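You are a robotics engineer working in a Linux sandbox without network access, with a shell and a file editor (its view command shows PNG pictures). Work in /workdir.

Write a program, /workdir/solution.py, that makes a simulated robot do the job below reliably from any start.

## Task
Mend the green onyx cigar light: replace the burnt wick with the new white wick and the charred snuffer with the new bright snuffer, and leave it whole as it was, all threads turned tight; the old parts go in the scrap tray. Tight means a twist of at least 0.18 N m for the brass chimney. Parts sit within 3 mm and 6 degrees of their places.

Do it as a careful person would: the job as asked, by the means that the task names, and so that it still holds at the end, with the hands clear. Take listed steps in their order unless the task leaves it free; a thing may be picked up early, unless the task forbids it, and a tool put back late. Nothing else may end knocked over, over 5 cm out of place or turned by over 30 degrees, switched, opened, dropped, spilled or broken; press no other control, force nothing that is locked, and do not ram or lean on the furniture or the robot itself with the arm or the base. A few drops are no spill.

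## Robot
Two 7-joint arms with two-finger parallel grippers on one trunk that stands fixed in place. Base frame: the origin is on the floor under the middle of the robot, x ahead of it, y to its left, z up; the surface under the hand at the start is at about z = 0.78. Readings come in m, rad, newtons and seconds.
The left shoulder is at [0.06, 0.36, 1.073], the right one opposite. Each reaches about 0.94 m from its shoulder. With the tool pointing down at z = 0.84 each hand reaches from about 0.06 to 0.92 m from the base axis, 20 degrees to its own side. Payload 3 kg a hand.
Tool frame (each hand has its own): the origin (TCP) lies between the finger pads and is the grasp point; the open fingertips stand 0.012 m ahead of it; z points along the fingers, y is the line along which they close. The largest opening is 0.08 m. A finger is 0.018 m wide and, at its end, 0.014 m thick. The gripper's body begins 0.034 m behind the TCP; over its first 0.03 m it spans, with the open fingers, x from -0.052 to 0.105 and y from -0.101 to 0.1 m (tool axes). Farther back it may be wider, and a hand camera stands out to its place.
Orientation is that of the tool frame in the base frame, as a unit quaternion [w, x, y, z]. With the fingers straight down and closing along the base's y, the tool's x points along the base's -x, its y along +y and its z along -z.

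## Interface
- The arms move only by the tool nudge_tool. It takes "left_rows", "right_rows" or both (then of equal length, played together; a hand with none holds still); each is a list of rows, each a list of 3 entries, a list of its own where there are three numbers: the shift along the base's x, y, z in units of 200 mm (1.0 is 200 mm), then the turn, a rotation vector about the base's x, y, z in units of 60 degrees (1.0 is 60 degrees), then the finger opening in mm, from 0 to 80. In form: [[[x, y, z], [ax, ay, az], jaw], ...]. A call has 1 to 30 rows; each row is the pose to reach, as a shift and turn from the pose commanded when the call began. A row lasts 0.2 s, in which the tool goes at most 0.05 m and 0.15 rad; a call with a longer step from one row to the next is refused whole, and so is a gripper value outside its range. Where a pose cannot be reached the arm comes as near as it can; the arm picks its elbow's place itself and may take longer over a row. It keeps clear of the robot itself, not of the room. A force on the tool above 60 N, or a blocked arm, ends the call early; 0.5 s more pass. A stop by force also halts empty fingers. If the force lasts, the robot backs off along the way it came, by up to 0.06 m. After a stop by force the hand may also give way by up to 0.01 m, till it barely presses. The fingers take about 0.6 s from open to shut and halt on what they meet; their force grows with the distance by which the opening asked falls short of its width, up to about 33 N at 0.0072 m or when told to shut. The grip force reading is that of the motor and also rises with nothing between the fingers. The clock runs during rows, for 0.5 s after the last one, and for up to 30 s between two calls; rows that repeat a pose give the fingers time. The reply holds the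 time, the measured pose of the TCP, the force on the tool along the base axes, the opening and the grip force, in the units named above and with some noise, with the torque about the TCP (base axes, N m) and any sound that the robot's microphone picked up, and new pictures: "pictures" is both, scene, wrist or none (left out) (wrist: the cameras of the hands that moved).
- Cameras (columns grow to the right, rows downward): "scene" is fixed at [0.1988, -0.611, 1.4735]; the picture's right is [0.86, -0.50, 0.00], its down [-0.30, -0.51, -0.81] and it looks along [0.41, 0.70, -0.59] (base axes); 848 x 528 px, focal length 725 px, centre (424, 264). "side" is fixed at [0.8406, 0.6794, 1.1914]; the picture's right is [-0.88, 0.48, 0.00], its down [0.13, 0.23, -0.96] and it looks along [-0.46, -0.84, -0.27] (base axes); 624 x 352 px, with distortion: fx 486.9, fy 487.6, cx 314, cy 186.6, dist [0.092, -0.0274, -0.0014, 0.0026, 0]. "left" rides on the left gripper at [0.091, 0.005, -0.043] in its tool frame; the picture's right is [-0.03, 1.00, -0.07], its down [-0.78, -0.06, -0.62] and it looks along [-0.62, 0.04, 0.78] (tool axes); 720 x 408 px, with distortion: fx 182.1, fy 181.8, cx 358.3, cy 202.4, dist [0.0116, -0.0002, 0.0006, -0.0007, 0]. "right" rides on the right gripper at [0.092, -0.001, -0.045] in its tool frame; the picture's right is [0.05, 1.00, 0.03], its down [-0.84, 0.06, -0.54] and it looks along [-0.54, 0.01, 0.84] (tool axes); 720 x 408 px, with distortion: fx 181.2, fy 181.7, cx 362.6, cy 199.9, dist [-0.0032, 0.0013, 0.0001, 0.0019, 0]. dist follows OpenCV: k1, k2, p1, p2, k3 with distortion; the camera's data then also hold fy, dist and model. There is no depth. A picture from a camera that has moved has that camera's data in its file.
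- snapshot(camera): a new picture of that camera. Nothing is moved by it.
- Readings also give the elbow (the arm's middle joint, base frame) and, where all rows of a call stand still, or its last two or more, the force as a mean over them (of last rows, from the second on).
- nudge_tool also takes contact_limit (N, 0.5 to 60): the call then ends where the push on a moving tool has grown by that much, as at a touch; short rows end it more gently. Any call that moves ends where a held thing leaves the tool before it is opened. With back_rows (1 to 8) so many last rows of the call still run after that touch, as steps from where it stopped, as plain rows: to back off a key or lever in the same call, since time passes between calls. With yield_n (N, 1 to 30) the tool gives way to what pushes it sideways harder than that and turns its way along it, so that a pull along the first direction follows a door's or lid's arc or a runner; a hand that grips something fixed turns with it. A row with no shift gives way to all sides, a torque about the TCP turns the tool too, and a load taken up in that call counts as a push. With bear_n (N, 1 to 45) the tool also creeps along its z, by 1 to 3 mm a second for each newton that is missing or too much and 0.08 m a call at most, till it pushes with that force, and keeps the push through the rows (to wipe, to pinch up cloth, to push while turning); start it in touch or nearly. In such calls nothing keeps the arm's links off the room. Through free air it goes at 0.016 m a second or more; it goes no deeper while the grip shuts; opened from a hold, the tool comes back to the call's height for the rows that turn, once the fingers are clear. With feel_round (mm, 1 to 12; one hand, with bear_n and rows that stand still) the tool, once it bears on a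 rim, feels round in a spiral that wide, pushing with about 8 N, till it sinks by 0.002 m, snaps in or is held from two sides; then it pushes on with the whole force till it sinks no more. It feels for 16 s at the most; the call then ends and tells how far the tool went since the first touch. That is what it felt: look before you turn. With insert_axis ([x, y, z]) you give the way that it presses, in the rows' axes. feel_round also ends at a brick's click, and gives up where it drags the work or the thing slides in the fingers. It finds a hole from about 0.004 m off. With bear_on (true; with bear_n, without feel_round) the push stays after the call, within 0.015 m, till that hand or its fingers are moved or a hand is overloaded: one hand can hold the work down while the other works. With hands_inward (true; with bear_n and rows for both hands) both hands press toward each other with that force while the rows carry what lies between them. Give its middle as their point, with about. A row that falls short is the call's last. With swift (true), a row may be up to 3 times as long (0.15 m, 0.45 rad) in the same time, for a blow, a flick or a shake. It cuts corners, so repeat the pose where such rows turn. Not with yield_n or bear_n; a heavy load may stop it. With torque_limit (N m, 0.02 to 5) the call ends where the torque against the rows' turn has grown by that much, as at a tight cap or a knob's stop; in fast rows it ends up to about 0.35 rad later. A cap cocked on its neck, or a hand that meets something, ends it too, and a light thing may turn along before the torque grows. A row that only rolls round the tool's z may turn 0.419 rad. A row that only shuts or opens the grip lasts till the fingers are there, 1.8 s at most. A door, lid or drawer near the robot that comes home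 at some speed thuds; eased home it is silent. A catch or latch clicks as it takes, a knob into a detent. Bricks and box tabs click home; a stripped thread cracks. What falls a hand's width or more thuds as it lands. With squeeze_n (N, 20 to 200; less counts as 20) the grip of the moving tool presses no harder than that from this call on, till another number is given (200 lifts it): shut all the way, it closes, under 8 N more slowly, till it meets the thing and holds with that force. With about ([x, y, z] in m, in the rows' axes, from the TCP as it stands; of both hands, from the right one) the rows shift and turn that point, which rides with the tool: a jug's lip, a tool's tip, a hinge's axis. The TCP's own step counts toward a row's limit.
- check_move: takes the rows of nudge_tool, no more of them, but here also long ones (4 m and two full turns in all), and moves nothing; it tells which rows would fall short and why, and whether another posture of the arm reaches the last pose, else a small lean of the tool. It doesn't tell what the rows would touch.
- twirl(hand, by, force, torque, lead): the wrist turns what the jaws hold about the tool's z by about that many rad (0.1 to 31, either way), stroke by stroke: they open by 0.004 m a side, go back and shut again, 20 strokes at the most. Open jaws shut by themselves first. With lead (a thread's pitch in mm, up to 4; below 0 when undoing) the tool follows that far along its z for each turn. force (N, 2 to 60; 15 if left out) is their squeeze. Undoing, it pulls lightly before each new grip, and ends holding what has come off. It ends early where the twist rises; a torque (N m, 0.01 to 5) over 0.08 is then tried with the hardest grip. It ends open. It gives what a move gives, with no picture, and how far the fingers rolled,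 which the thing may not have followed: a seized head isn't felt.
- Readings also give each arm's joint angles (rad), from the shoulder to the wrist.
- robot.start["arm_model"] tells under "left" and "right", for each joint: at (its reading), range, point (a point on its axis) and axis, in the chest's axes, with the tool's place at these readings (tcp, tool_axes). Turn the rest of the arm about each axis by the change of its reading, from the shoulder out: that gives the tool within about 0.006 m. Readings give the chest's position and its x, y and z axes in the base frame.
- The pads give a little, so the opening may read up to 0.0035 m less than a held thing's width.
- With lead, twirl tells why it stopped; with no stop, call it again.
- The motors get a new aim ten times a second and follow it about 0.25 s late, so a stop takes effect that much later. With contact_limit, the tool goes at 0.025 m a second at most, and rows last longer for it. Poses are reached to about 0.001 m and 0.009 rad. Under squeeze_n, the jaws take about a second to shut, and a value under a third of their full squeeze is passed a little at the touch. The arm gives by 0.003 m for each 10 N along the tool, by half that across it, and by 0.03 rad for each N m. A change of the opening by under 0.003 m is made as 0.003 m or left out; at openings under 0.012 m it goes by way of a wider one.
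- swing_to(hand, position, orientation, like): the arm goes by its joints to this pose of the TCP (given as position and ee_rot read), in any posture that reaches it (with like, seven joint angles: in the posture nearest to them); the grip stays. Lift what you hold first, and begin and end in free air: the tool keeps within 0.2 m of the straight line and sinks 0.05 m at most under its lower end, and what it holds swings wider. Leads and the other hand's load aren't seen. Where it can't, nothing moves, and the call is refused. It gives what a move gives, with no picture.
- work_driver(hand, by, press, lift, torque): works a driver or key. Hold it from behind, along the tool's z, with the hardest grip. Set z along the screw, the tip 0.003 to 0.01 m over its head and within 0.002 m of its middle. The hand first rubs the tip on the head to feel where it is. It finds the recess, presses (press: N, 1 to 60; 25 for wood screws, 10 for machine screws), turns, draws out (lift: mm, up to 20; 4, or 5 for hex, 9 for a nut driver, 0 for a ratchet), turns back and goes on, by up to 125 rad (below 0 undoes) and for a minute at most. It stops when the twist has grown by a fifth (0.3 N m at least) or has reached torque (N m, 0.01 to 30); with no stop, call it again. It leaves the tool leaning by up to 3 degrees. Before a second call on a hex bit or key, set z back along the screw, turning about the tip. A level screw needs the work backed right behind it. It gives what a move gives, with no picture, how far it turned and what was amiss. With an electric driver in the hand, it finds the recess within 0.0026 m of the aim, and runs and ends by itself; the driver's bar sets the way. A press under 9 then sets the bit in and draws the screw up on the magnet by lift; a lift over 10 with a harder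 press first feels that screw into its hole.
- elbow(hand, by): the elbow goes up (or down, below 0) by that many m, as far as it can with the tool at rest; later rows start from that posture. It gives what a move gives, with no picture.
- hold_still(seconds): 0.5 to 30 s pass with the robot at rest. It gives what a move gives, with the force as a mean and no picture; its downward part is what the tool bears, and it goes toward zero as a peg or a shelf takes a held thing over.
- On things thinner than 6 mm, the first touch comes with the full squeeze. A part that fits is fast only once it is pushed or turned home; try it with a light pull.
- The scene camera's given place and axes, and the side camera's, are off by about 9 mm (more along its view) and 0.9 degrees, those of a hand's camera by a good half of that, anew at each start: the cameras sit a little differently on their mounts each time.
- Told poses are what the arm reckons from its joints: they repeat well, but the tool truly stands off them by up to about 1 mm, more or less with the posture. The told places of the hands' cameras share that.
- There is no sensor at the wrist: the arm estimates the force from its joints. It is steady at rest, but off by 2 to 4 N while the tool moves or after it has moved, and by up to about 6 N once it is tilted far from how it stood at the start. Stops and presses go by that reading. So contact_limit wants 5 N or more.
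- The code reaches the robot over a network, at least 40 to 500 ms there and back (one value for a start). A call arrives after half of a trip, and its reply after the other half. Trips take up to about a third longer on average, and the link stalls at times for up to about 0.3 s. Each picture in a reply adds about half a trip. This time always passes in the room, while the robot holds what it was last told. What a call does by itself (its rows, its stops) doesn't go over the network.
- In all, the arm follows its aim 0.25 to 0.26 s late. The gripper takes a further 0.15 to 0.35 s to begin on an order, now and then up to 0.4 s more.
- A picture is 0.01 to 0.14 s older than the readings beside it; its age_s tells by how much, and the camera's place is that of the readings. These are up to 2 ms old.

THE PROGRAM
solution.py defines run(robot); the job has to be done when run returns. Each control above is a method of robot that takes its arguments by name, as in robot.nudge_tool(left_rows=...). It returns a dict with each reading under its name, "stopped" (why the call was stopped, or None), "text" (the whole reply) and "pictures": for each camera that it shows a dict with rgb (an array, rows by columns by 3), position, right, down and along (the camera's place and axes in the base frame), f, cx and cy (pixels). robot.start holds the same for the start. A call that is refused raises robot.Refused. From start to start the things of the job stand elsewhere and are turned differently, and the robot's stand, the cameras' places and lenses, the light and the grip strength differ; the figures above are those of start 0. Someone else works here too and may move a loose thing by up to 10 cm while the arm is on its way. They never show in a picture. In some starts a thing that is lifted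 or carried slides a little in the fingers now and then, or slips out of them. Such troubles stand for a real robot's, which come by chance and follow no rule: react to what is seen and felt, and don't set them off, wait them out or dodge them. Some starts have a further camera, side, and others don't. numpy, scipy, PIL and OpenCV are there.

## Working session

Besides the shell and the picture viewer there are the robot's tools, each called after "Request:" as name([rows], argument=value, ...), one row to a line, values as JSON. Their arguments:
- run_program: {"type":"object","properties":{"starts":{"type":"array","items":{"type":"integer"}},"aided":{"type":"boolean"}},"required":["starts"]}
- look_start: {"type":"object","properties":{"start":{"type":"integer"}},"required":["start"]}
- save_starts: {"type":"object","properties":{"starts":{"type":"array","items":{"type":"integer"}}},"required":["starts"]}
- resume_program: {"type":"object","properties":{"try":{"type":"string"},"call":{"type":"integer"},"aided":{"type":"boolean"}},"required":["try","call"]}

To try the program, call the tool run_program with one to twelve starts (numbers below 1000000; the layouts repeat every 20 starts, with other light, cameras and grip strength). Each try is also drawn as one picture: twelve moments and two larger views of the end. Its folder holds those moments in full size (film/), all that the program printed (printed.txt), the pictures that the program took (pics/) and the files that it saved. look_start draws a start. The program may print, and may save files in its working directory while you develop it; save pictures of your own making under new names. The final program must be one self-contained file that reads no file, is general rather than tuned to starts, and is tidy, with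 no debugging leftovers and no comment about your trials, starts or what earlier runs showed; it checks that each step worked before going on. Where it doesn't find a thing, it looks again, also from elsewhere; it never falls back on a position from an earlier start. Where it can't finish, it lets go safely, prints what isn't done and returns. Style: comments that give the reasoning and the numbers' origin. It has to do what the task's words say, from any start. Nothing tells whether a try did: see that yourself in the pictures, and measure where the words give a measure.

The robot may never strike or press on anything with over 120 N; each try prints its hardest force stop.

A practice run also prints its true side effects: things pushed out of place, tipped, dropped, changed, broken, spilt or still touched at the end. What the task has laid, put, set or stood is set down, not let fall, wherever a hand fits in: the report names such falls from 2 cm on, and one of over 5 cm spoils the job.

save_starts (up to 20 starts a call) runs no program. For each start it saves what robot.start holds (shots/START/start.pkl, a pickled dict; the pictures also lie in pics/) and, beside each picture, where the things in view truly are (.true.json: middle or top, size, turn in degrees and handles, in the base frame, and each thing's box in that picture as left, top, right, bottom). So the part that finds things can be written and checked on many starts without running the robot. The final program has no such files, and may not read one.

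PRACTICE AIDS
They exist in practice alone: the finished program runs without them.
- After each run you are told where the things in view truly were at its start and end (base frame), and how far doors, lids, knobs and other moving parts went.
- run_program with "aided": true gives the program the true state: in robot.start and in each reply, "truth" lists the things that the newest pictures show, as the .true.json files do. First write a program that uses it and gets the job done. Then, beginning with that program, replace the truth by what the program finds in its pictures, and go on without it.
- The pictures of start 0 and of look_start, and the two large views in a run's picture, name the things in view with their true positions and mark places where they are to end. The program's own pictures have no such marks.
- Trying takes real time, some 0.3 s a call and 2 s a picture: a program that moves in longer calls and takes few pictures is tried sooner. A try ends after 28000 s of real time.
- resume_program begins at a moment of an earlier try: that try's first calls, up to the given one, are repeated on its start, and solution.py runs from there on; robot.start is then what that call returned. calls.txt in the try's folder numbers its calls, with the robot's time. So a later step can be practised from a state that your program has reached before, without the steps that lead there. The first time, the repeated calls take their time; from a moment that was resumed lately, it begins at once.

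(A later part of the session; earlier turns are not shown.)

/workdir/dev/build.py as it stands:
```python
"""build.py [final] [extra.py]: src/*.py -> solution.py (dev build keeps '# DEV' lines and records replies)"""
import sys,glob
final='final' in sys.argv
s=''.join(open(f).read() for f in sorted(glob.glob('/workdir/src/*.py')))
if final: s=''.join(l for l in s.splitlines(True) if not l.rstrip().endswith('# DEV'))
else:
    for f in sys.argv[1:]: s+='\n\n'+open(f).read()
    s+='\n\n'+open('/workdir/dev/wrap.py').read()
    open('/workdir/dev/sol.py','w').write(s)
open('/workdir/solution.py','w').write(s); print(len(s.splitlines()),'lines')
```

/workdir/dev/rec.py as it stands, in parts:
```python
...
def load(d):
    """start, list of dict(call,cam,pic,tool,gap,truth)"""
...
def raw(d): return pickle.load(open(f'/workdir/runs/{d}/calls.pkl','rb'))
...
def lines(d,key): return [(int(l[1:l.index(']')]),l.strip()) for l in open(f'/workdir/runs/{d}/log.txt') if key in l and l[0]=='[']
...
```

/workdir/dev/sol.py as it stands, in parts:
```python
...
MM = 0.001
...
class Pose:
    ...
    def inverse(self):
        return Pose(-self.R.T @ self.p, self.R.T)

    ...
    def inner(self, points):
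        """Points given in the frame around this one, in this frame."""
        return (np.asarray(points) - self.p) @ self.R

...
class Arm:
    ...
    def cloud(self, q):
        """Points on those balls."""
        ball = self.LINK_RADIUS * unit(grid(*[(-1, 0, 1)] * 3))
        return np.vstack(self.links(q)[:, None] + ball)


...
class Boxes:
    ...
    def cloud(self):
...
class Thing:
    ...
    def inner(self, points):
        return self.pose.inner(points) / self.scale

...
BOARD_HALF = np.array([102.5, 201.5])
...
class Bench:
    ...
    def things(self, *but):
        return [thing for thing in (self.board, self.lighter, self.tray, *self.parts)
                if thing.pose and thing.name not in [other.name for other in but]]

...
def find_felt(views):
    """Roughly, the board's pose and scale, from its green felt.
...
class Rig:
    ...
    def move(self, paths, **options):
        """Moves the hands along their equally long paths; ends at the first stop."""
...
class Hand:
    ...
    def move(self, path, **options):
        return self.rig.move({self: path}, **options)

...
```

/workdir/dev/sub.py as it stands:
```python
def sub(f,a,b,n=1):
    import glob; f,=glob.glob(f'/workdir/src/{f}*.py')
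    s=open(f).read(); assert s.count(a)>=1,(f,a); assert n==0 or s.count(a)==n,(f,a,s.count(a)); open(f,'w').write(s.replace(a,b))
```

Request:
run_program(starts=[80,81,82,83,84,85,86,87,88,89])

```text
start 80: the program ran to its end; ended at 665 s after 301 calls; force stops 0; side effects: none; picture: runs/054_start80/film.png
truly, at the start (base frame, m): white wick middle [0.594, -0.193, 0.8], turned 13.0 degrees; brass chimney middle [0.549, -0.019, 0.876], turned -91.0 degrees; bright snuffer middle [0.598, -0.135, 0.809], turned -81.0 degrees; charred snuffer middle [0.549, -0.019, 0.907], turned -91.0 degrees; scrap top [0.427, -0.009, 0.796], turned -168.0 degrees; cotton swab middle [0.678, -0.368, 0.867], turned 131.0 degrees; cotton swab middle [0.664, -0.404, 0.867], turned 131.0 degrees; cotton swab middle [0.716, -0.358, 0.867], turned 131.0 degrees; small screwdriver middle [0.737, -0.328, 0.851], turned -29.0 degrees; wooden tool block middle [0.697, -0.363, 0.802], turned -49.0 degrees; toothbrush middle [0.728, -0.251, 0.789], turned -26.0 degrees; onyx cigar light body middle [0.549, -0.019, 0.835], turned -91.0 degrees; yellow polishing cloth middle [0.75, 0.075, 0.781], its own corners [[0.657, 0.181, 0.781], [0.643, -0.012, 0.781], [0.837, -0.027, 0.781], [0.851, 0.166, 0.781]], 100% lying open; green job board middle [0.498, -0.018, 0.804], turned -91.0 degrees; scrap tray middle [0.427, -0.009, 0.801], turned -168.0 degrees
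truly, at the end (base frame, m): white wick middle [0.549, -0.019, 0.858], turned 124.0 degrees; brass chimney middle [0.549, -0.019, 0.876], turned -8.0 degrees; bright snuffer middle [0.549, -0.019, 0.907], turned -98.0 degrees; burnt wick middle [0.427, 0.018, 0.803], turned 20.0 degrees; charred snuffer middle [0.432, -0.03, 0.813], turned -168.0 degrees; scrap top [0.427, -0.009, 0.796], turned -168.0 degrees; cotton swab middle [0.664, -0.404, 0.867], turned 131.0 degrees; cotton swab middle [0.678, -0.368, 0.867], turned 131.0 degrees
truly, parts that move: swab tin lid turns from 0 (shut) to 102 (open) degrees: -0 at the start, -0 to -0 on the way, -0 at the end
Trouble with the white wick: the white wick is not where it was.

start 81: the program ran to its end; ended at 590 s after 288 calls; force stops 0; side effects: none; picture: runs/054_start81/film.png
truly, at the start (base frame, m): white wick middle [0.503, -0.042, 0.717], turned -135.0 degrees; brass chimney middle [0.626, 0.079, 0.785], turned -93.0 degrees; bright snuffer middle [0.523, -0.005, 0.725], turned 129.0 degrees; charred snuffer middle [0.626, 0.079, 0.813], turned -93.0 degrees; scrap top [0.614, 0.209, 0.713], turned 179.0 degrees; cotton swab middle [0.725, -0.232, 0.774], turned 122.0 degrees; cotton swab middle [0.742, -0.204, 0.774], turned 122.0 degrees; scrap tray middle [0.614, 0.209, 0.718], turned 179.0 degrees; cotton swab middle [0.775, -0.2, 0.774], turned 122.0 degrees; small screwdriver middle [0.796, -0.178, 0.76], turned -38.0 degrees; onyx cigar light body middle [0.626, 0.079, 0.748], turned -93.0 degrees; wooden tool block middle [0.759, -0.202, 0.718], turned -58.0 degrees; green job board middle [0.581, 0.081, 0.72], turned -93.0 degrees; yellow polishing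 cloth middle [0.787, 0.207, 0.7], its own corners [[0.691, 0.29, 0.7], [0.703, 0.116, 0.7], [0.878, 0.127, 0.7], [0.866, 0.301, 0.7]], 100% lying open
truly, at the end (base frame, m): white wick middle [0.625, 0.078, 0.769], turned -171.0 degrees; brass chimney middle [0.625, 0.078, 0.784], turned -110.0 degrees; bright snuffer middle [0.625, 0.078, 0.813], turned 127.0 degrees; burnt wick middle [0.616, 0.19, 0.72], turned 95.0 degrees; charred snuffer middle [0.614, 0.229, 0.729], turned -91.0 degrees; scrap top [0.614, 0.209, 0.713], turned 179.0 degrees
truly, parts that move: swab tin lid turns from 0 (shut) to 102 (open) degrees: -0 at the start, -0 to -0 on the way, -0 at the end

start 82: the program ran to its end; ended at 623 s after 272 calls; force stops 0; side effects: none; picture: runs/054_start82/film.png
truly, at the start (base frame, m): white wick middle [0.701, -0.105, 0.769], turned -94.0 degrees; brass chimney middle [0.621, -0.13, 0.833], turned -97.0 degrees; bright snuffer middle [0.565, -0.272, 0.769], turned 86.0 degrees; charred snuffer middle [0.621, -0.13, 0.864], turned -97.0 degrees; scrap top [0.598, 0.001, 0.755], turned 121.0 degrees; cotton swab middle [0.64, -0.424, 0.822], turned 71.0 degrees; cotton swab middle [0.676, -0.419, 0.822], turned 71.0 degrees; scrap tray middle [0.598, 0.001, 0.76], turned 121.0 degrees; cotton swab middle [0.702, -0.445, 0.822], turned 71.0 degrees; small screwdriver middle [0.735, -0.449, 0.807], turned -89.0 degrees; wooden tool block middle [0.689, -0.432, 0.76], turned -109.0 degrees; onyx cigar light body middle [0.621, -0.13, 0.794], turned -97.0 degrees; green job board middle [0.573, -0.124, 0.763], turned -97.0 degrees; yellow polishing cloth middle [0.809, -0.042, 0.741], its own corners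 [[0.723, 0.058, 0.741], [0.709, -0.124, 0.741], [0.891, -0.138, 0.741], [0.905, 0.043, 0.741]], 100% lying open; toothbrush middle [0.781, -0.335, 0.747], turned 14.0 degrees
truly, at the end (base frame, m): white wick middle [0.621, -0.131, 0.816], turned -147.0 degrees; brass chimney middle [0.621, -0.131, 0.833], turned 134.0 degrees; bright snuffer middle [0.621, -0.131, 0.864], turned 62.0 degrees; burnt wick middle [0.582, -0.013, 0.762], turned 118.0 degrees; charred snuffer middle [0.618, 0.013, 0.773], turned -89.0 degrees; scrap top [0.598, 0.001, 0.755], turned 121.0 degrees; cotton swab middle [0.64, -0.424, 0.822], turned 71.0 degrees; cotton swab middle [0.676, -0.419, 0.822], turned 71.0 degrees
truly, parts that move: swab tin lid turns from 0 (shut) to 102 (open) degrees: -0 at the start, -0 to -0 on the way, -0 at the end

start 83: the program ran to its end; ended at 631 s after 275 calls; force stops 0; side effects: none; picture: runs/054_start83/film.png
truly, at the start (base frame, m): white wick middle [0.576, -0.273, 0.734], turned 28.0 degrees; brass chimney middle [0.648, -0.051, 0.813], turned -94.0 degrees; bright snuffer middle [0.634, -0.16, 0.753], turned -2.0 degrees; charred snuffer middle [0.648, -0.051, 0.842], turned -94.0 degrees; scrap top [0.611, 0.07, 0.741], turned -172.0 degrees; cotton swab middle [0.699, -0.351, 0.805], turned 78.0 degrees; cotton swab middle [0.732, -0.342, 0.805], turned 78.0 degrees; scrap tray middle [0.611, 0.07, 0.746], turned -172.0 degrees; cotton swab middle [0.76, -0.364, 0.805], turned 78.0 degrees; small screwdriver middle [0.792, -0.363, 0.79], turned -82.0 degrees; onyx cigar light body middle [0.648, -0.051, 0.777], turned -94.0 degrees; wooden tool block middle [0.746, -0.353, 0.746],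 turned -102.0 degrees; green job board middle [0.603, -0.048, 0.748], turned -94.0 degrees; yellow polishing cloth middle [0.819, 0.077, 0.727], its own corners [[0.726, 0.169, 0.728], [0.725, -0.011, 0.727], [0.906, -0.012, 0.728], [0.906, 0.168, 0.727]], 100% lying open; toothbrush middle [0.821, -0.217, 0.735], turned -27.0 degrees
truly, at the end (base frame, m): white wick middle [0.648, -0.05, 0.797], turned -37.0 degrees; brass chimney middle [0.648, -0.051, 0.813], turned 75.0 degrees; bright snuffer middle [0.648, -0.051, 0.842], turned -33.0 degrees; burnt wick middle [0.619, 0.046, 0.747], turned 117.0 degrees; charred snuffer middle [0.608, 0.09, 0.757], turned -97.0 degrees; scrap top [0.611, 0.07, 0.741], turned -172.0 degrees
truly, parts that move: swab tin lid turns from 0 (shut) to 102 (open) degrees: -0 at the start, -0 to -0 on the way, -0 at the end

start 84: the program ran to its end; ended at 635 s after 294 calls; force stops 0; side effects: none; picture: runs/054_start84/film.png
truly, at the start (base frame, m): white wick middle [0.571, -0.129, 0.805], turned 105.0 degrees; brass chimney middle [0.666, 0.049, 0.882], turned -80.0 degrees; bright snuffer middle [0.735, 0.076, 0.804], turned -173.0 degrees; charred snuffer middle [0.666, 0.049, 0.914], turned -80.0 degrees; scrap top [0.628, 0.184, 0.801], turned 93.0 degrees; cotton swab middle [0.831, -0.31, 0.863], turned 147.0 degrees; cotton swab middle [0.828, -0.345, 0.863], turned 147.0 degrees; cotton swab middle [0.861, -0.293, 0.863], turned 147.0 degrees; small screwdriver middle [0.871, -0.262, 0.848], turned -12.0 degrees; scrap tray middle [0.628, 0.184, 0.806], turned 93.0 degrees; wooden tool block middle [0.846, -0.302, 0.804], turned -32.0 degrees; toothbrush middle [0.847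, -0.112, 0.794], turned -41.0 degrees; onyx cigar light body middle [0.666, 0.049, 0.841], turned -80.0 degrees; green job board middle [0.615, 0.04, 0.809], turned -80.0 degrees
truly, at the end (base frame, m): white wick middle [0.666, 0.049, 0.864], turned 179.0 degrees; steel wick collar middle [0.666, 0.049, 0.878], turned -93.0 degrees; brass chimney middle [0.666, 0.049, 0.882], turned 56.0 degrees; bright snuffer middle [0.666, 0.049, 0.914], turned -28.0 degrees; burnt wick middle [0.651, 0.185, 0.808], turned -89.0 degrees; charred snuffer middle [0.603, 0.179, 0.819], turned -86.0 degrees; scrap top [0.628, 0.185, 0.801], turned 93.0 degrees
truly, parts that move: swab tin lid turns from 0 (shut) to 102 (open) degrees: -0 at the start, -0 to -0 on the way, -0 at the end

start 85: the program ran to its end; ended at 934 s after 354 calls; force stops 0; side effects: none; picture: runs/054_start85/film.png
truly, at the start (base frame, m): white wick middle [0.6, -0.07, 0.739], turned 17.0 degrees; brass chimney middle [0.665, -0.041, 0.809], turned -85.0 degrees; bright snuffer middle [0.651, -0.21, 0.748], turned 111.0 degrees; charred snuffer middle [0.665, -0.041, 0.838], turned -85.0 degrees; scrap top [0.614, 0.08, 0.736], turned 60.0 degrees; cotton swab middle [0.722, -0.35, 0.791], turned 141.0 degrees; green job board middle [0.619, -0.045, 0.743], turned -85.0 degrees; cotton swab middle [0.715, -0.38, 0.791], turned 141.0 degrees; onyx cigar light body middle [0.665, -0.041, 0.772], turned -85.0 degrees; cotton swab middle [0.75, -0.337, 0.791], turned 141.0 degrees; small screwdriver middle [0.762, -0.311, 0.778], turned -19.0 degrees; wooden tool block middle [0.736, -0.343, 0.738], turned -39.0 degrees; scrap tray middle [0.614, 0.08, 0.74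], turned 60.0 degrees; toothbrush middle [0.827, -0.252, 0.729], turned 1.0 degrees
truly, at the end (base frame, m): white wick middle [0.656, -0.036, 0.793], turned 68.0 degrees; steel wick collar middle [0.655, -0.143, 0.738], turned -135.0 degrees; brass chimney middle [0.557, 0.006, 0.75], turned 88.0 degrees; bright snuffer middle [0.64, -0.206, 0.748], turned 110.0 degrees; burnt wick middle [0.569, -0.082, 0.739], turned 105.0 degrees; charred snuffer middle [0.588, 0.097, 0.752], turned -91.0 degrees; scrap top [0.607, 0.086, 0.736], turned 59.0 degrees
truly, parts that move: swab tin lid turns from 0 (shut) to 102 (open) degrees: -0 at the start, -0 to -0 on the way, -0 at the end
Trouble with the white wick: the lighter is not where it was.
Trouble with the white wick: the white wick did not go in.
Trouble with the white wick: the white wick did not go in.
Trouble with the white wick: the white wick did not go in.
Trouble with the white wick: the white wick did not go in.
Trouble with the white wick: the white wick did not go in.
Trouble with the white wick: the white wick did not go in.
Stopped, as the white wick did not go in. Not done: mount the white wick, mount the collar, mount the chimney, mount the bright snuffer, review the charred snuffer, review the burnt wick

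start 86: the program ran to its end; ended at 651 s after 273 calls; force stops 0; side effects: none; picture: runs/054_start86/film.png
truly, at the start (base frame, m): white wick middle [0.425, -0.199, 0.761], turned 78.0 degrees; brass chimney middle [0.524, -0.072, 0.834], turned -97.0 degrees; bright snuffer middle [0.535, -0.207, 0.77], turned -39.0 degrees; charred snuffer middle [0.524, -0.072, 0.865], turned -97.0 degrees; scrap top [0.507, 0.055, 0.757], turned 66.0 degrees; cotton swab middle [0.54, -0.418, 0.826], turned 112.0 degrees; cotton swab middle [0.515, -0.446, 0.826], turned 112.0 degrees; cotton swab middle [0.577, -0.421, 0.826], turned 112.0 degrees; small screwdriver middle [0.605, -0.401, 0.81], turned -48.0 degrees; scrap tray middle [0.507, 0.055, 0.762], turned 66.0 degrees; wooden tool block middle [0.559, -0.42, 0.763], turned -68.0 degrees; yellow polishing cloth middle [0.699, 0.004, 0.742], its own corners [[0.615, 0.107, 0.743], [0.595, -0.074, 0.742], [0.777, -0.096, 0.743], [0.797, 0.086, 0.742]], 100% lying open; onyx cigar light body middle [0.524, -0.072, 0.795], turned -97.0 degrees; toothbrush middle [0.655, -0.333, 0.75], turned -5.0 degrees; green job board middle [0.476, -0.066, 0.765], turned -97.0 degrees; swab tin lid middle [0.867, 0.001, 0.764], turned to -0.0 degrees (shut 0.0, open 102.0)
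truly, at the end (base frame, m): white wick middle [0.523, -0.072, 0.817], turned 160.0 degrees; brass chimney middle [0.523, -0.072, 0.834], turned 174.0 degrees; bright snuffer middle [0.523, -0.072, 0.864], turned -32.0 degrees; burnt wick middle [0.489, 0.063, 0.764], turned 125.0 degrees; charred snuffer middle [0.53, 0.043, 0.774], turned -80.0 degrees; scrap top [0.507, 0.054, 0.757], turned 66.0 degrees; cotton swab middle [0.515, -0.446, 0.826], turned 112.0 degrees; cotton swab middle [0.54, -0.418, 0.826], turned 112.0 degrees; cotton swab middle [0.577, -0.421, 0.826], turned 112.0 degrees; small screwdriver middle [0.605, -0.401, 0.81], turned -48.0 degrees; wooden tool block middle [0.559, -0.42, 0.763], turned -68.0 degrees
truly, parts that move: swab tin lid turns from 0 (shut) to 102 (open) degrees: -0 at the start, -0 to -0 on the way, -0 at the end

start 87: the program ran to its end; ended at 579 s after 262 calls; force stops 0; side effects: none; picture: runs/054_start87/film.png
truly, at the start (base frame, m): white wick middle [0.567, -0.102, 0.719], turned -72.0 degrees; brass chimney middle [0.5, -0.056, 0.775], turned -88.0 degrees; bright snuffer middle [0.544, -0.222, 0.718], turned -119.0 degrees; charred snuffer middle [0.5, -0.056, 0.802], turned -88.0 degrees; scrap top [0.474, 0.062, 0.707], turned 79.0 degrees; cotton swab middle [0.616, -0.359, 0.767], turned 129.0 degrees; cotton swab middle [0.602, -0.389, 0.767], turned 129.0 degrees; cotton swab middle [0.648, -0.352, 0.767], turned 129.0 degrees; scrap tray middle [0.474, 0.062, 0.711], turned 79.0 degrees; small screwdriver middle [0.667, -0.328, 0.754], turned -31.0 degrees; onyx cigar light body middle [0.5, -0.056, 0.74], turned -88.0 degrees; green job board middle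 [0.458, -0.058, 0.714], turned -88.0 degrees; yellow polishing cloth middle [0.678, 0.063, 0.694], its own corners [[0.587, 0.149, 0.694], [0.591, -0.024, 0.694], [0.764, -0.02, 0.694], [0.76, 0.152, 0.694]], 100% lying open; wooden tool block middle [0.632, -0.355, 0.712], turned -51.0 degrees; toothbrush middle [0.681, -0.219, 0.701], turned 5.0 degrees; glass spirit pot middle [0.765, -0.312, 0.708], turned -131.0 degrees
truly, at the end (base frame, m): white wick middle [0.5, -0.057, 0.76], turned 19.0 degrees; brass chimney middle [0.5, -0.057, 0.775], turned 66.0 degrees; bright snuffer middle [0.5, -0.057, 0.802], turned -12.0 degrees; burnt wick middle [0.455, 0.066, 0.713], turned -175.0 degrees; charred snuffer middle [0.496, 0.055, 0.722], turned -86.0 degrees; scrap top [0.474, 0.062, 0.707], turned 79.0 degrees; cotton swab middle [0.602, -0.389, 0.767], turned 129.0 degrees; cotton swab middle [0.616, -0.359, 0.767], turned 129.0 degrees
truly, parts that move: swab tin lid turns from 0 (shut) to 102 (open) degrees: -0 at the start, -0 to -0 on the way, -0 at the end

start 88: the program ran to its end; ended at 622 s after 278 calls; force stops 0; side effects: none; picture: runs/054_start88/film.png
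truly, at the start (base frame, m): white wick middle [0.501, -0.083, 0.716], turned -11.0 degrees; brass chimney middle [0.634, 0.039, 0.785], turned -89.0 degrees; bright snuffer middle [0.707, 0.059, 0.714], turned -169.0 degrees; charred snuffer middle [0.634, 0.039, 0.814], turned -89.0 degrees; scrap top [0.626, 0.159, 0.713], turned 10.0 degrees; cotton swab middle [0.724, -0.244, 0.774], turned 83.0 degrees; cotton swab middle [0.756, -0.233, 0.774], turned 83.0 degrees; onyx cigar light body middle [0.634, 0.039, 0.749], turned -89.0 degrees; green job board middle [0.589, 0.038, 0.72], turned -89.0 degrees; cotton swab middle [0.784, -0.252, 0.774], turned 83.0 degrees; scrap tray middle [0.626, 0.159, 0.717], turned 10.0 degrees; small screwdriver middle [0.815, -0.248, 0.76], turned -77.0 degrees; wooden tool block middle [0.77, -0.243, 0.717], turned -97.0 degrees; yellow polishing cloth middle [0.803, 0.152, 0.699], its own corners [[0.707, 0.236, 0.699], [0.717, 0.061, 0.699], [0.893, 0.07, 0.699], [0.883, 0.245, 0.699]], 100% lying open
truly, at the end (base frame, m): white wick middle [0.634, 0.039, 0.769], turned 35.0 degrees; brass chimney middle [0.634, 0.039, 0.785], turned 8.0 degrees; bright snuffer middle [0.634, 0.039, 0.814], turned -9.0 degrees; burnt wick middle [0.632, 0.139, 0.719], turned 107.0 degrees; charred snuffer middle [0.622, 0.182, 0.729], turned -94.0 degrees; scrap top [0.626, 0.16, 0.713], turned 10.0 degrees
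truly, parts that move: swab tin lid turns from 0 (shut) to 102 (open) degrees: -0 at the start, -0 to -0 on the way, -0 at the end

start 89: the program ran to its end; ended at 629 s after 289 calls; force stops 0; side effects: none; picture: runs/054_start89/film.png
truly, at the start (base frame, m): white wick middle [0.728, -0.178, 0.71], turned -36.0 degrees; brass chimney middle [0.627, -0.086, 0.786], turned -91.0 degrees; bright snuffer middle [0.56, -0.107, 0.729], turned 111.0 degrees; charred snuffer middle [0.627, -0.086, 0.814], turned -91.0 degrees; scrap top [0.594, 0.029, 0.717], turned 75.0 degrees; scrap tray middle [0.594, 0.029, 0.721], turned 75.0 degrees; cotton swab middle [0.698, -0.429, 0.78], turned 100.0 degrees; onyx cigar light body middle [0.627, -0.086, 0.751], turned -91.0 degrees; cotton swab middle [0.726, -0.409, 0.78], turned 100.0 degrees; green job board middle [0.583, -0.085, 0.724], turned -91.0 degrees; cotton swab middle [0.759, -0.419, 0.78], turned 100.0 degrees; small screwdriver middle [0.787, -0.406, 0.765], turned -60.0 degrees; wooden tool block middle [0.742, -0.414, 0.722], turned -80.0 degrees; toothbrush middle [0.783, -0.311, 0.711], turned -29.0 degrees; yellow polishing cloth middle [0.805, -0.018, 0.704], its own corners [[0.724, 0.08, 0.704], [0.706, -0.093, 0.704], [0.88, -0.112, 0.704], [0.898, 0.061, 0.704]], 100% lying open
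truly, at the end (base frame, m): white wick middle [0.627, -0.085, 0.771], turned 167.0 degrees; brass chimney middle [0.627, -0.085, 0.786], turned -58.0 degrees; bright snuffer middle [0.627, -0.085, 0.814], turned 153.0 degrees; burnt wick middle [0.614, 0.027, 0.723], turned -135.0 degrees; charred snuffer middle [0.573, 0.035, 0.732], turned -28.0 degrees; scrap top [0.595, 0.029, 0.717], turned 75.0 degrees
truly, parts that move: swab tin lid turns from 0 (shut) to 102 (open) degrees: -0 at the start, -0 to -0 on the way, -0 at the end
```

```bash
cd /workdir; python3 dev/build.py
```

```text
2232 lines
```

Request:
run_program(starts=[85], aided=true)

```text
start 85: the program ran to its end; ended at 648 s after 282 calls; force stops 0; side effects: none; picture: runs/055_start85/film.png
truly, at the start (base frame, m): white wick middle [0.6, -0.07, 0.739], turned 17.0 degrees; brass chimney middle [0.665, -0.041, 0.809], turned -85.0 degrees; bright snuffer middle [0.651, -0.21, 0.748], turned 111.0 degrees; charred snuffer middle [0.665, -0.041, 0.838], turned -85.0 degrees; scrap top [0.614, 0.08, 0.736], turned 60.0 degrees; cotton swab middle [0.722, -0.35, 0.791], turned 141.0 degrees; green job board middle [0.619, -0.045, 0.743], turned -85.0 degrees; cotton swab middle [0.715, -0.38, 0.791], turned 141.0 degrees; onyx cigar light body middle [0.665, -0.041, 0.772], turned -85.0 degrees; cotton swab middle [0.75, -0.337, 0.791], turned 141.0 degrees; small screwdriver middle [0.762, -0.311, 0.778], turned -19.0 degrees; wooden tool block middle [0.736, -0.343, 0.738], turned -39.0 degrees; scrap tray middle [0.614, 0.08, 0.74], turned 60.0 degrees; toothbrush middle [0.827, -0.252, 0.729], turned 1.0 degrees
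truly, at the end (base frame, m): white wick middle [0.664, -0.041, 0.793], turned 58.0 degrees; brass chimney middle [0.664, -0.041, 0.809], turned -130.0 degrees; bright snuffer middle [0.664, -0.041, 0.838], turned 147.0 degrees; burnt wick middle [0.634, 0.072, 0.742], turned 166.0 degrees; charred snuffer middle [0.595, 0.092, 0.752], turned -90.0 degrees; scrap top [0.615, 0.081, 0.736], turned 60.0 degrees
truly, parts that move: swab tin lid turns from 0 (shut) to 102 (open) degrees: -0 at the start, -0 to -0 on the way, -0 at the end
```

View /workdir/runs/054_start85/film.png

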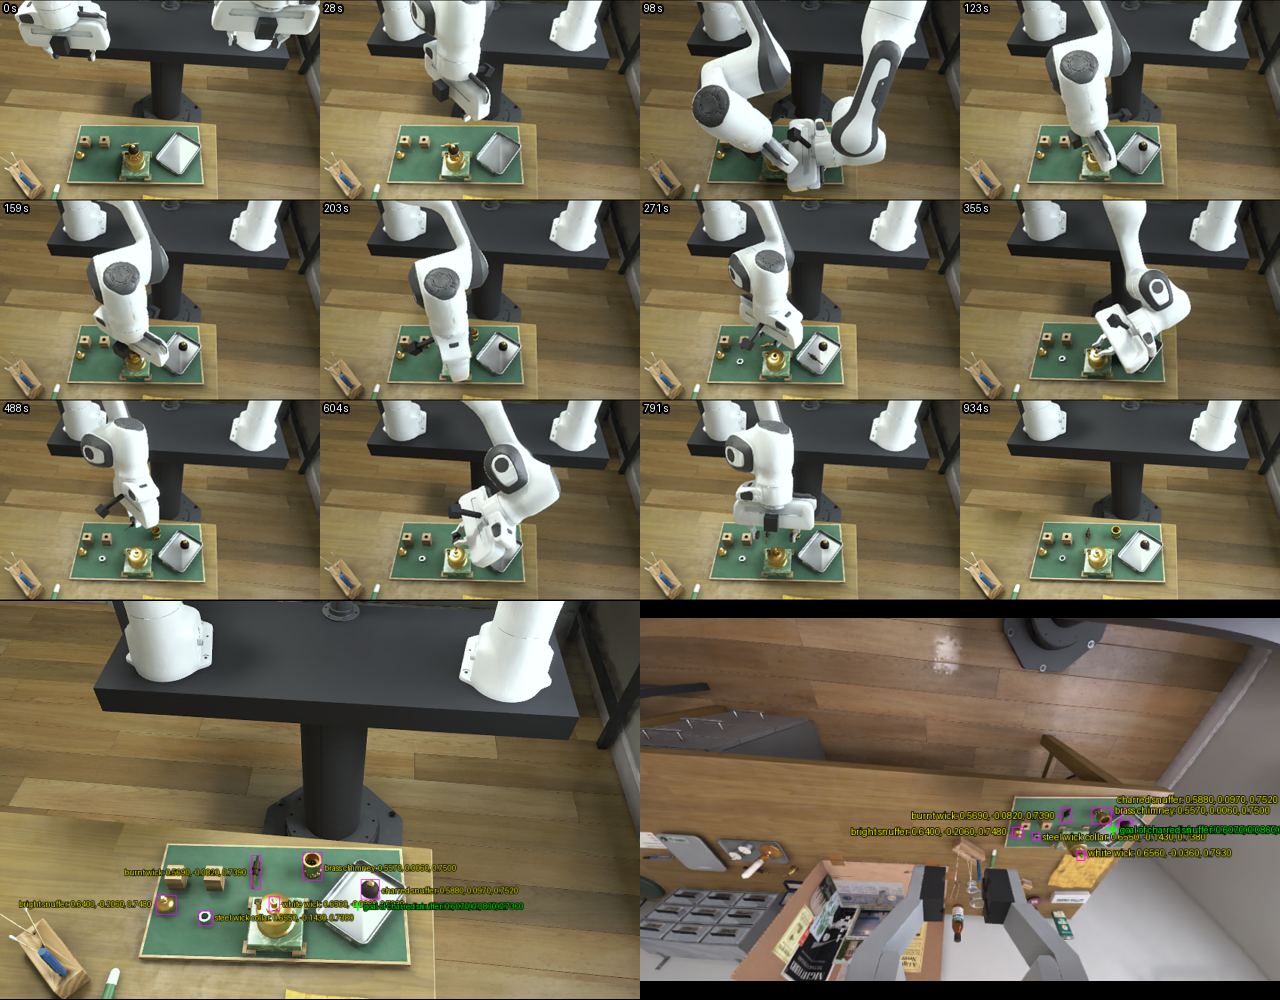

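```bash
cd /workdir; python3 dev/build.py final; awk '$2>268 && $2<440' runs/054_start85/calls.txt | awk '{printf "%s:%s:%s ", $1,$2,substr($4,1,4)}'; echo; ls runs/054_start85/pics/*.png | sed 's/.*\///; s/.png//' | sed -n 30,75p | tr '\n' ' '; echo; grep -c snapshot runs/054_start85/calls.txt; ls runs/054_start85/pics/*.png | wc -l; dev/lg 055_start85 108 130 | grep -v absent | head -24
```

```text
2157 lines
115:270.7:nudg 116:270.9:snap 117:274.1:nudg 118:275.9:nudg 119:277.4:nudg 120:297.1:nudg 121:300.8:nudg 122:302.3:nudg 123:303.4:nudg 124:305.1:nudg 125:305.3:snap 126:308.3:nudg 127:308.5:snap 128:312.3:nudg 129:312.5:snap 130:315.8:elbo 131:319.6:nudg 132:319.8:snap 133:323.0:nudg 134:324.3:nudg 135:325.8:nudg 136:333.3:nudg 137:334.4:nudg 138:335.6:nudg 139:338.9:nudg 140:340.3:nudg 141:355.4:nudg 142:357.5:nudg 143:359.3:nudg 144:366.6:nudg 145:366.9:snap 146:370.8:nudg 147:371.0:snap 148:372.2:nudg 149:373.3:nudg 150:376.5:nudg 151:376.7:snap 152:380.1:nudg 153:380.3:snap 154:383.6:nudg 155:383.8:snap 156:388.3:nudg 157:388.5:snap 158:392.1:nudg 159:392.3:snap 160:396.0:nudg 161:396.2:snap 162:429.0:nudg 163:429.2:snap 164:434.5:nudg 165:434.8:snap 166:438.5:nudg 167:438.7:snap 
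152_right 154_right 156_right 160_right 175_right 177_right 182_right 184_right 186_right 188_right 190_right 192_right 195_right 197_right 199_right 201_right 203_right 205_right 208_right 219_right 221_right 223_right 226_right 242_right 244_right 246_right 249_right 251_right 253_right 255_right 257_right 272_right 274_right 277_right 279_right 281_right 283_right 285_right 287_right 303_right 305_right 308_right 311_right 313_right 315_right 317_right 
89
93
[108] set down -2.09 [-0.1 0.6 2. ]
[111] confirm burnt wick 0.84 [-2.78 -0.58 -0.44] E[-1.68 0.26 -0.03] tilt 78/80
[115] lighter 2 0.55 [-0.38 0.66 0. ] E[-0.7 1.46 0.47]
[119] locate white wick [0.03 0.78 0.79] 0.89 0.00 E[-1.4 1.56 0.06] tilt 90/90
[119] plan white wick right inf
[119] plan white wick left inf
[119] plan white wick right inf
[119] plan white wick left inf
[119] plan white wick right 6.93
[121] confirm white wick 0.76 [-0.03 -0.02 -0.01] E[-1.43 1.53 0.05] tilt 90/90
[123] grip white wick right pitch 96.15 off [-0.29 -0.17 -0.23] gap -19.39 [0.3 -0.3 0. ] G 64.5
[126] held white wick E[-2.3 2.34 -0.14] tilt 90/90
[128] set down -0.71 [-1.5 1.6 -0.7]
[131] confirm white wick 0.42 [0.5 -0.04 -0.06] E[-2.04 1.14 0.82] tilt 92/90
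[135] locate white wick [0.05 0.79 0.79] 0.89 0.00 E[-0.71 0.21 0.06] tilt 90/90
[135] plan white wick right inf
[135] plan white wick left inf
[135] plan white wick right inf
[135] plan white wick left inf
[135] plan white wick right 1.57
[137] confirm white wick 0.74 [-0.08 0.04 -0.08] E[-0.79 0.24 -0.05] tilt 89/90
[139] grip white wick right pitch 89.67 off [-0.39 0.52 -0.29] gap -0.66 [0.5 0.2 1.2] G 63.5
[142] held white wick E[-0.24 0.37 0. ] tilt 90/90
[144] set down -0.64 [1.5 -0.2 3.8]
```

```bash
cd /workdir && cmp solution.py dev/final_v3.py && echo final_v3; cat > /tmp/e2.py <<'E'
import cv2,glob,json,numpy as np
d='runs/054_start85'
snaps=[int(l.split()[0]) for l in open(d+'/calls.txt') if 'snapshot' in l]
fs=dict(zip(snaps,sorted(glob.glob(d+'/pics/*.png'))[4:]))
ims=[]
for c in (125,129,132,145,147,151):
    im=cv2.resize(cv2.imread(fs[c]),(530,300)); cv2.putText(im,str(c),(3,16),0,.6,(0,0,255),2); ims.append(im)
    j=json.load(open(fs[c][:-3]+'json')); print(c,fs[c][-14:],j['position'],j['along'])
cv2.imwrite('v/a.jpg',np.vstack([np.hstack(ims[:3]),np.hstack(ims[3:])]))
E
python3 /tmp/e2.py; sed -n '/^class Hand/,/^class Space/p' src/50_hands.py | grep -v "# DEV" | sed -n '44,112p'
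```

```text
final_v3
125 /152_right.png [0.5026, -0.0895, 0.8366] [0.425, 0.0431, -0.9042]
129 /156_right.png [0.5691, -0.018, 0.8398] [0.0377, -0.552, -0.8329]
132 /160_right.png [0.4716, -0.0531, 0.8098] [0.6636, -0.1788, -0.7263]
145 /175_right.png [0.5967, -0.0834, 0.9058] [0.5186, 0.3505, -0.7799]
147 /177_right.png [0.619, 0.0271, 0.9044] [0.3498, -0.5218, -0.7781]
151 /182_right.png [0.5729, -0.1106, 1.0141] [0.4023, 0.0401, -0.9146]
    def mishaps_near(self, pose):
        """How often things have gone wrong with the hand above or at much this pose."""
        return sum(np.linalg.norm((pose.p - bad.p)[:2]) < 0.04 and bad.angle_to(pose) < 25 * DEG
                   for bad in self.mishaps)

    def row(self, start, pose):
        return [((pose.p - start.p) / 0.2).tolist(),
                (turn_vector(pose.R @ start.R.T) / (60 * DEG)).tolist(),
                float(np.clip(self.jaw / MM, 0, 80))]

    def move(self, path, **options):
        return self.rig.move({self: path}, **options)

    def go(self, pose, step=0.04):
        """Straight to a pose through free air."""
        self.cross(between(self.pose, pose, step))

    def cross(self, path):
        stop = self.move(path + path[-1:])["stopped"]       # one more row lets the arm catch up
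        if stop:
            raise Trouble(f"the {self.name} hand was stopped on its way: {stop}")

    def feel(self, pose, slow=0.008):
        """Toward a pose till something is touched; returns how far (m) it fell short.

        A stop comes 0.25 s late, so the last stretch goes at 7 mm a second,
        which adds some 6 N to the 5 N that the arm can tell from its friction.
        That friction can pass for a touch too, but not twice in one place.
        """
        way = unit(pose.p - self.pose.p)
        near = pose + -min(slow, np.linalg.norm(pose.p - self.pose.p)) * way
        path = between(self.pose, near, 0.005) + between(near, pose, 0.0014)
        last = np.inf
        while True:
            stopped = self.move(path, contact_limit=5)["stopped"]
            short = float((pose.p - self.pose.p) @ way)
            if not stopped or short > last - 0.0015:
                return short
            path, last = between(self.pose, pose, 0.0014), short

    def roll(self, angle, rise=0.0, step=0.4, **options):
        """Rolls the tool about its own z, by step a row; tells whether it was stopped."""
        start, count = self.pose, int(abs(angle) / step) + 1
        return bool(self.move([Pose(start.p + t * rise * Z, start.R @ turn(t * angle * Z))
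                               for t in np.arange(1, count + 1) / count], **options)["stopped"])

    @property
    def wrist(self):
        """How far the tool is rolled from the middle of the last joint's range."""
        return self.joints[6] - (self.arm.low[6] + self.arm.high[6]) / 2

    def set_jaw(self, gap, squeeze=200):
        self.jaw = gap
        self.move([self.pose], squeeze_n=squeeze)

    def held(self):
        return self.load.at(self.pose * self.load.pose)

    def look(self):
        screens = [self.body()] + ([self.held()] if self.load else [])
        return View(self.rig.picture(self.name), self.mount, screens)


class Space:
```

View /workdir/v/a.jpg

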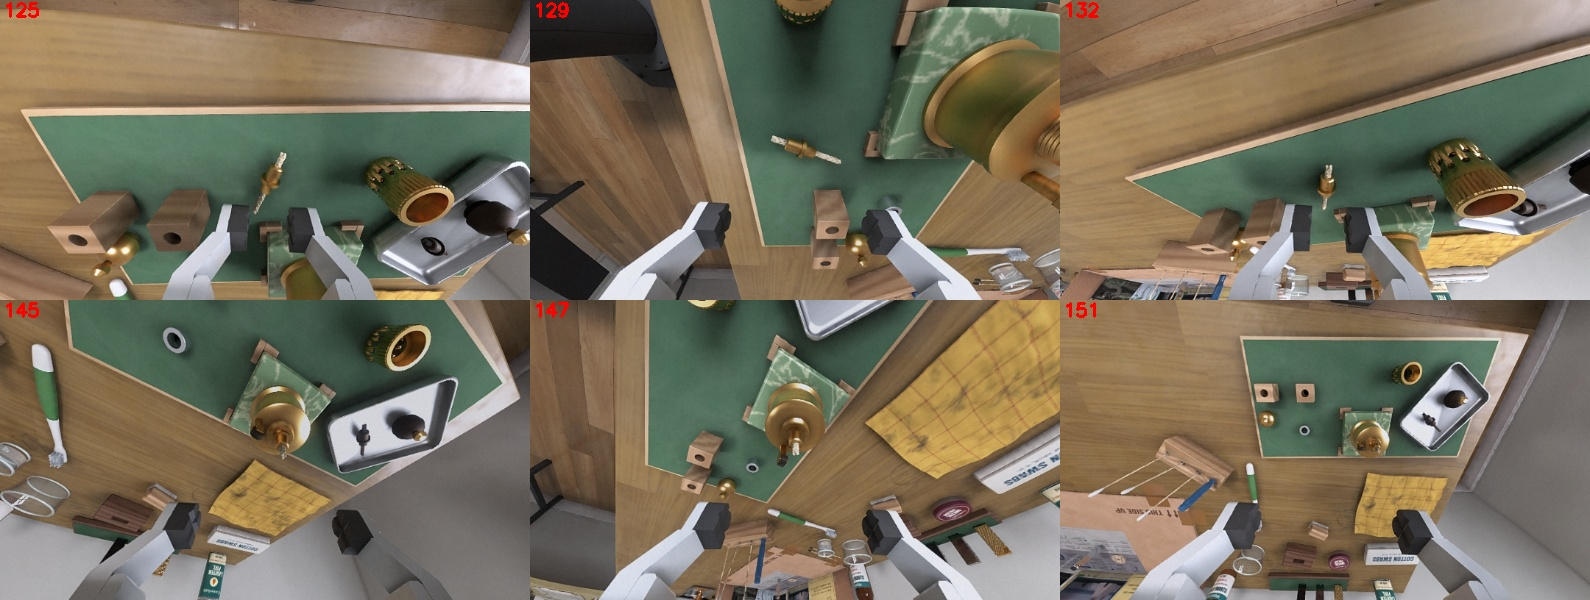

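```bash
cd /workdir && cat > solution.py <<'E'
def show(r):
    print(r["right_position"], r["right_contact_force"], r["right_finger_gap"], str(r.get("stopped"))[:200])
def run(robot):
    show(robot.start)
    for t in robot.snapshot(camera="right").get("truth") or []:
        if t["name"] in ("white wick", "onyx cigar light body"): print(t["name"], t["centre"], t.get("tilt"))
E
```

```text
(no output)
```

Request:
resume_program(try="054_start85", call=140, aided=true)

```text
start 85: the program ran to its end; ended at 341 s after 1 calls; force stops 0; side effects: dl wick is still touched; picture: runs/056_start85/film.png
truly, at the start (base frame, m): white wick middle [0.6, -0.07, 0.739], turned 17.0 degrees; brass chimney middle [0.665, -0.041, 0.809], turned -85.0 degrees; bright snuffer middle [0.651, -0.21, 0.748], turned 111.0 degrees; charred snuffer middle [0.665, -0.041, 0.838], turned -85.0 degrees; scrap top [0.614, 0.08, 0.736], turned 60.0 degrees; cotton swab middle [0.722, -0.35, 0.791], turned 141.0 degrees; green job board middle [0.619, -0.045, 0.743], turned -85.0 degrees; cotton swab middle [0.715, -0.38, 0.791], turned 141.0 degrees; onyx cigar light body middle [0.665, -0.041, 0.772], turned -85.0 degrees; cotton swab middle [0.75, -0.337, 0.791], turned 141.0 degrees; small screwdriver middle [0.762, -0.311, 0.778], turned -19.0 degrees; wooden tool block middle [0.736, -0.343, 0.738], turned -39.0 degrees; scrap tray middle [0.614, 0.08, 0.74], turned 60.0 degrees; toothbrush middle [0.827, -0.252, 0.729], turned 1.0 degrees
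truly, at the end (base frame, m): white wick middle [0.665, -0.04, 0.801], turned 45.0 degrees; steel wick collar middle [0.666, -0.147, 0.738], turned -134.0 degrees; brass chimney middle [0.566, 0.0, 0.75], turned 89.0 degrees; bright snuffer middle [0.651, -0.21, 0.748], turned 111.0 degrees; charred snuffer middle [0.595, 0.092, 0.752], turned -90.0 degrees; scrap top [0.615, 0.081, 0.736], turned 60.0 degrees; onyx cigar light body middle [0.665, -0.04, 0.772], turned -85.0 degrees; green job board middle [0.619, -0.045, 0.743], turned -85.0 degrees; scrap tray middle [0.615, 0.081, 0.74], turned 60.0 degrees; yellow polishing cloth middle [0.836, 0.075, 0.722], its own corners [[0.745, 0.166, 0.722], [0.744, -0.01, 0.722], [0.921, -0.013, 0.722], [0.922, 0.163, 0.722]], 100% lying open; felt polishing block middle [0.909, -0.105, 0.734], turned -114.0 degrees; toothbrush middle [0.827, -0.252, 0.729], turned 1.0 degrees; small screwdriver middle [0.762, -0.311, 0.778], turned -19.0 degrees; cotton swab middle [0.75, -0.337, 0.791], turned 141.0 degrees; cotton swab middle [0.722, -0.35, 0.791], turned 141.0 degrees; wooden tool block middle [0.736, -0.343, 0.738], turned -39.0 degrees
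truly, parts that move: swab tin lid turns from 0 (shut) to 102 (open) degrees: -0 at the start, -0 to -0 on the way, -0 at the end
[0.6595, -0.0334, 0.8195] [0.8, 1.0, -1.9] 0.0084 stopped in row 3 (right hand): the force on the tool changed by as much as was asked; the commanded pose now lies on the row's line, as far along as the tool got
white wick [0.665, -0.04, 0.801] 1
onyx cigar light body [0.665, -0.04, 0.772] 0
```

Request:
resume_program(try="054_start85", call=141, aided=true)

```text
start 85: the program ran to its end; ended at 356 s after 1 calls; force stops 0; side effects: dl wick is still touched; picture: runs/057_start85/film.png
truly, at the start (base frame, m): white wick middle [0.6, -0.07, 0.739], turned 17.0 degrees; brass chimney middle [0.665, -0.041, 0.809], turned -85.0 degrees; bright snuffer middle [0.651, -0.21, 0.748], turned 111.0 degrees; charred snuffer middle [0.665, -0.041, 0.838], turned -85.0 degrees; scrap top [0.614, 0.08, 0.736], turned 60.0 degrees; cotton swab middle [0.722, -0.35, 0.791], turned 141.0 degrees; green job board middle [0.619, -0.045, 0.743], turned -85.0 degrees; cotton swab middle [0.715, -0.38, 0.791], turned 141.0 degrees; onyx cigar light body middle [0.665, -0.041, 0.772], turned -85.0 degrees; cotton swab middle [0.75, -0.337, 0.791], turned 141.0 degrees; small screwdriver middle [0.762, -0.311, 0.778], turned -19.0 degrees; wooden tool block middle [0.736, -0.343, 0.738], turned -39.0 degrees; scrap tray middle [0.614, 0.08, 0.74], turned 60.0 degrees; toothbrush middle [0.827, -0.252, 0.729], turned 1.0 degrees
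truly, at the end (base frame, m): white wick middle [0.656, -0.036, 0.793], turned 45.0 degrees; steel wick collar middle [0.656, -0.143, 0.738], turned -135.0 degrees; brass chimney middle [0.558, 0.006, 0.75], turned 88.0 degrees; bright snuffer middle [0.641, -0.206, 0.748], turned 111.0 degrees; burnt wick middle [0.628, 0.076, 0.742], turned 162.0 degrees; charred snuffer middle [0.588, 0.097, 0.752], turned -91.0 degrees; scrap top [0.607, 0.085, 0.736], turned 59.0 degrees; onyx cigar light body middle [0.656, -0.037, 0.772], turned -86.0 degrees; green job board middle [0.61, -0.04, 0.743], turned -86.0 degrees; scrap tray middle [0.607, 0.085, 0.74], turned 59.0 degrees; yellow polishing cloth middle [0.836, 0.075, 0.722], its own corners [[0.745, 0.166, 0.722], [0.744, -0.01, 0.722], [0.921, -0.013, 0.722], [0.922, 0.163, 0.722]], 100% lying open; felt polishing block middle [0.909, -0.105, 0.734], turned -114.0 degrees; toothbrush middle [0.827, -0.252, 0.729], turned 1.0 degrees; small screwdriver middle [0.762, -0.311, 0.778], turned -19.0 degrees; cotton swab middle [0.75, -0.337, 0.791], turned 141.0 degrees; cotton swab middle [0.722, -0.35, 0.791], turned 141.0 degrees
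[0.6508, -0.029, 0.8111] [-1.3, -3.8, 6.4] 0.0084 None
white wick [0.656, -0.036, 0.793] 0
onyx cigar light body [0.656, -0.037, 0.772] 0
```

```bash
cd /workdir && python3 dev/build.py final; for f in runs/03[6-9]*/log.txt runs/05*/log.txt; do awk -v f=${f:5:12} '/\] insert /{a=$0; m=""} /-> nudge/{m=substr($0,index($0,"hand)")+7,28)} /\] felt /{sub(/^[^ ]* insert /,"",a); sub(/\] \[.*/,"]",a); sub(/^[^ ]* /,""); print f,a,$0,m}' $f; done | sed -e 's/  */ /g; s/\[ /[/g; s/_start/./'
```

```text
2157 lines
036.15/ bright snuffer [-0.1 0.04 4.85] felt [-0.5 -0.16 0.15] it sank and bears again, or 
036.16/ collar [-0.2 0.53 9.61] felt [-1.9 -2.27 -0.79] it sank and bears again, or 
036.19/ bright snuffer [0.43 0.33 4.81] felt [-4.57 -2.87 3.01] 
036.7/l white wick [-0.34 -0.29 2.16] felt [-0.44 -2.89 1.66] it sank and bears again, or 
036.7/l bright snuffer [0.18 0.11 3.99] felt [-0.22 0.41 -0.51] it sank and bears again, or 
037.17/ bright snuffer [0.28 0.29 4.38] felt [0.68 -0.71 1.28] 
037.18/ white wick [-0.05 -0.25 8.19] felt [-0.85 -2.45 -0.61] it sank and bears again, or 
038.25/ white wick [0.47 0.44 8.87] felt [-0.23 -1.06 -0.63] it sank and bears again, or 
038.40/ bright snuffer [2.54 0.13 16.06] felt [2.24 1.13 16.06] 
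039.44/ white wick [0.27 0.34 9.63] felt [-0.03 -1.56 -0.47] it sank and bears again, or 
050.504 bright snuffer [0.17 -0.32 4.89] felt [2.57 -0.22 1.99] 
050.507 white wick [0.43 -0.02 8.25] felt [-0.97 0.08 -0.35] it sank and bears again, or 
050.520 white wick [-0.05 -0.52 7.97] felt [-2.05 -1.92 -1.13] it sank and bears again, or 
050.520 collar [0.44 -0.47 10.92] felt [0.64 -3.47 1.22] it sank and bears again, or 
050.520 bright snuffer [0.52 -0.32 4.83] felt [-0.48 -4.52 3.23] it sank and bears again, or 
050.527 white wick [0.12 0.75 8.14] felt [-0.48 -0.75 -0.46] it sank and bears again, or 
050.527 chimney [0.06 0.05 10.39] felt [-2.34 -4.45 12.49] 
050.537 collar [0.3 0.16 10.39] felt [-0.2 -0.24 -0.11] it sank and bears again, or 
050.541 bright snuffer [0.1 -0.08 4.1 ] felt [-0.9 -2.58 4.7 ] it sank and bears again, or 
050.553 bright snuffer [0.21 -0.19 3.73] felt [-0.89 -3.09 5.63] it sank and bears again, or 
053.506 white wick [0.03 0.04 7.85] felt [-1.07 -0.26 -3.05] it sank and bears again, or 
053.526 bright snuffer [0.21 0.1 4.71] felt [-0.69 -3.8 6.11] it sank and bears again, or 
053.548 white wick [0.68 0.12 8.68] felt [-1.12 0.62 -0.82] it sank and bears again, or 
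053.548 bright snuffer [-0.01 -0.48 4.71] felt [-0.31 -0.08 0.11] it sank and bears again, or 
```

```bash
cd /workdir; cat > /tmp/e.py <<'E'
from sub import sub
sub('35','''    def set_lighter(self, pose, scale):''','''    def set_board(self, pose, scale):
        """Moves the board along with what is on it."""
        for thing in self.things(self.board):
            if (abs(self.board.inner(thing.cloud().mean(0))[:2]) < BOARD_HALF).all():
                thing.pose = pose * self.board.pose.inverse() * thing.pose
        self.board.pose, self.board.scale = pose, scale

    def set_lighter(self, pose, scale):''')
sub('65','''        bench.board.pose, bench.board.scale = board.pose, board.scale
        lighter =''','''        bench.set_board(board.pose, board.scale)
        lighter =''')
sub('65','self.bench.board.pose, self.bench.board.scale = find_felt(views)','self.bench.set_board(*find_felt(views))')
sub('65','''            if part not in bench.stack:
                found = find_part''','''            if not part.origin:     # once taken, it is sought where it was left
                found = find_part''')
sub('70','''            hand.move([hand.pose], bear_n=8, feel_round=4, insert_axis=[0, 0, -1])
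''','''            hand.move([hand.pose], bear_n=8, feel_round=4, insert_axis=[0, 0, -1])
            aside = (hand.pose.p - pose.p) * (1, 1, 0)
            pose = pose + aside
            if np.linalg.norm(aside) > 0.006:       # well outside the spiral: the board came along
                bench.set_board(bench.board.pose + aside, bench.board.scale)
''')
E
dev/py /tmp/e.py; python3 dev/build.py; python3 dev/build.py final; cat > /tmp/e2.py <<'E'
from rec import *
import re
out=[]
for d in sorted(glob.glob('runs/03[6-8]*')+glob.glob('runs/05[035]*')):
    d=d[5:]
    for c,l in lines(d,'insert bright'):
        z=float(re.search(r'snuffer \[(.*?)\]',l)[1].split()[2]); C=raw(d)[1]; s=C[c][2]['state']['things']['lighter'][1]/MM
        T=[{x['name']:x for x in cc[2]['truth']} for cc in C[c:] if cc[0]=='snapshot']; T=[t for t in T if 'bright snuffer' in t]
        out.append((round(z,1),round(float(s),2),round((T[0]['bright snuffer']['centre'][2]-T[-1]['bright snuffer']['centre'][2])*1000)))
print(' '.join(f'{a}/{b}/{c}' for a,b,c in sorted(out)))
E
dev/py /tmp/e2.py
```

```text
2243 lines
2168 lines
0.2/0.95/0 0.4/1.06/2 0.5/0.88/1 0.5/0.96/0 0.6/0.95/1 0.7/0.94/1 0.8/0.94/1 0.9/1.03/2 1.0/0.95/1 1.0/0.95/1 1.0/1.03/2 1.1/0.89/1 1.1/0.95/1 1.1/1.02/1 1.1/1.08/2 1.2/0.88/1 1.2/0.91/1 1.2/0.96/1 1.2/1.0/2 1.2/1.01/2 1.3/1.03/2 1.3/1.08/2 1.4/0.93/1 1.4/0.96/1 1.4/1.01/2 1.5/0.95/1 1.5/1.07/2 1.7/0.91/1 2.2/1.04/1 2.2/1.04/1 2.3/1.08/2 2.7/1.04/1 3.7/0.91/-52 4.0/0.89/0 4.1/0.94/-57 4.4/0.93/1 4.7/0.96/0 4.7/1.01/-62 4.8/1.02/0 4.8/1.03/2 4.8/1.05/2 4.9/1.06/2 16.1/1.04/47
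```

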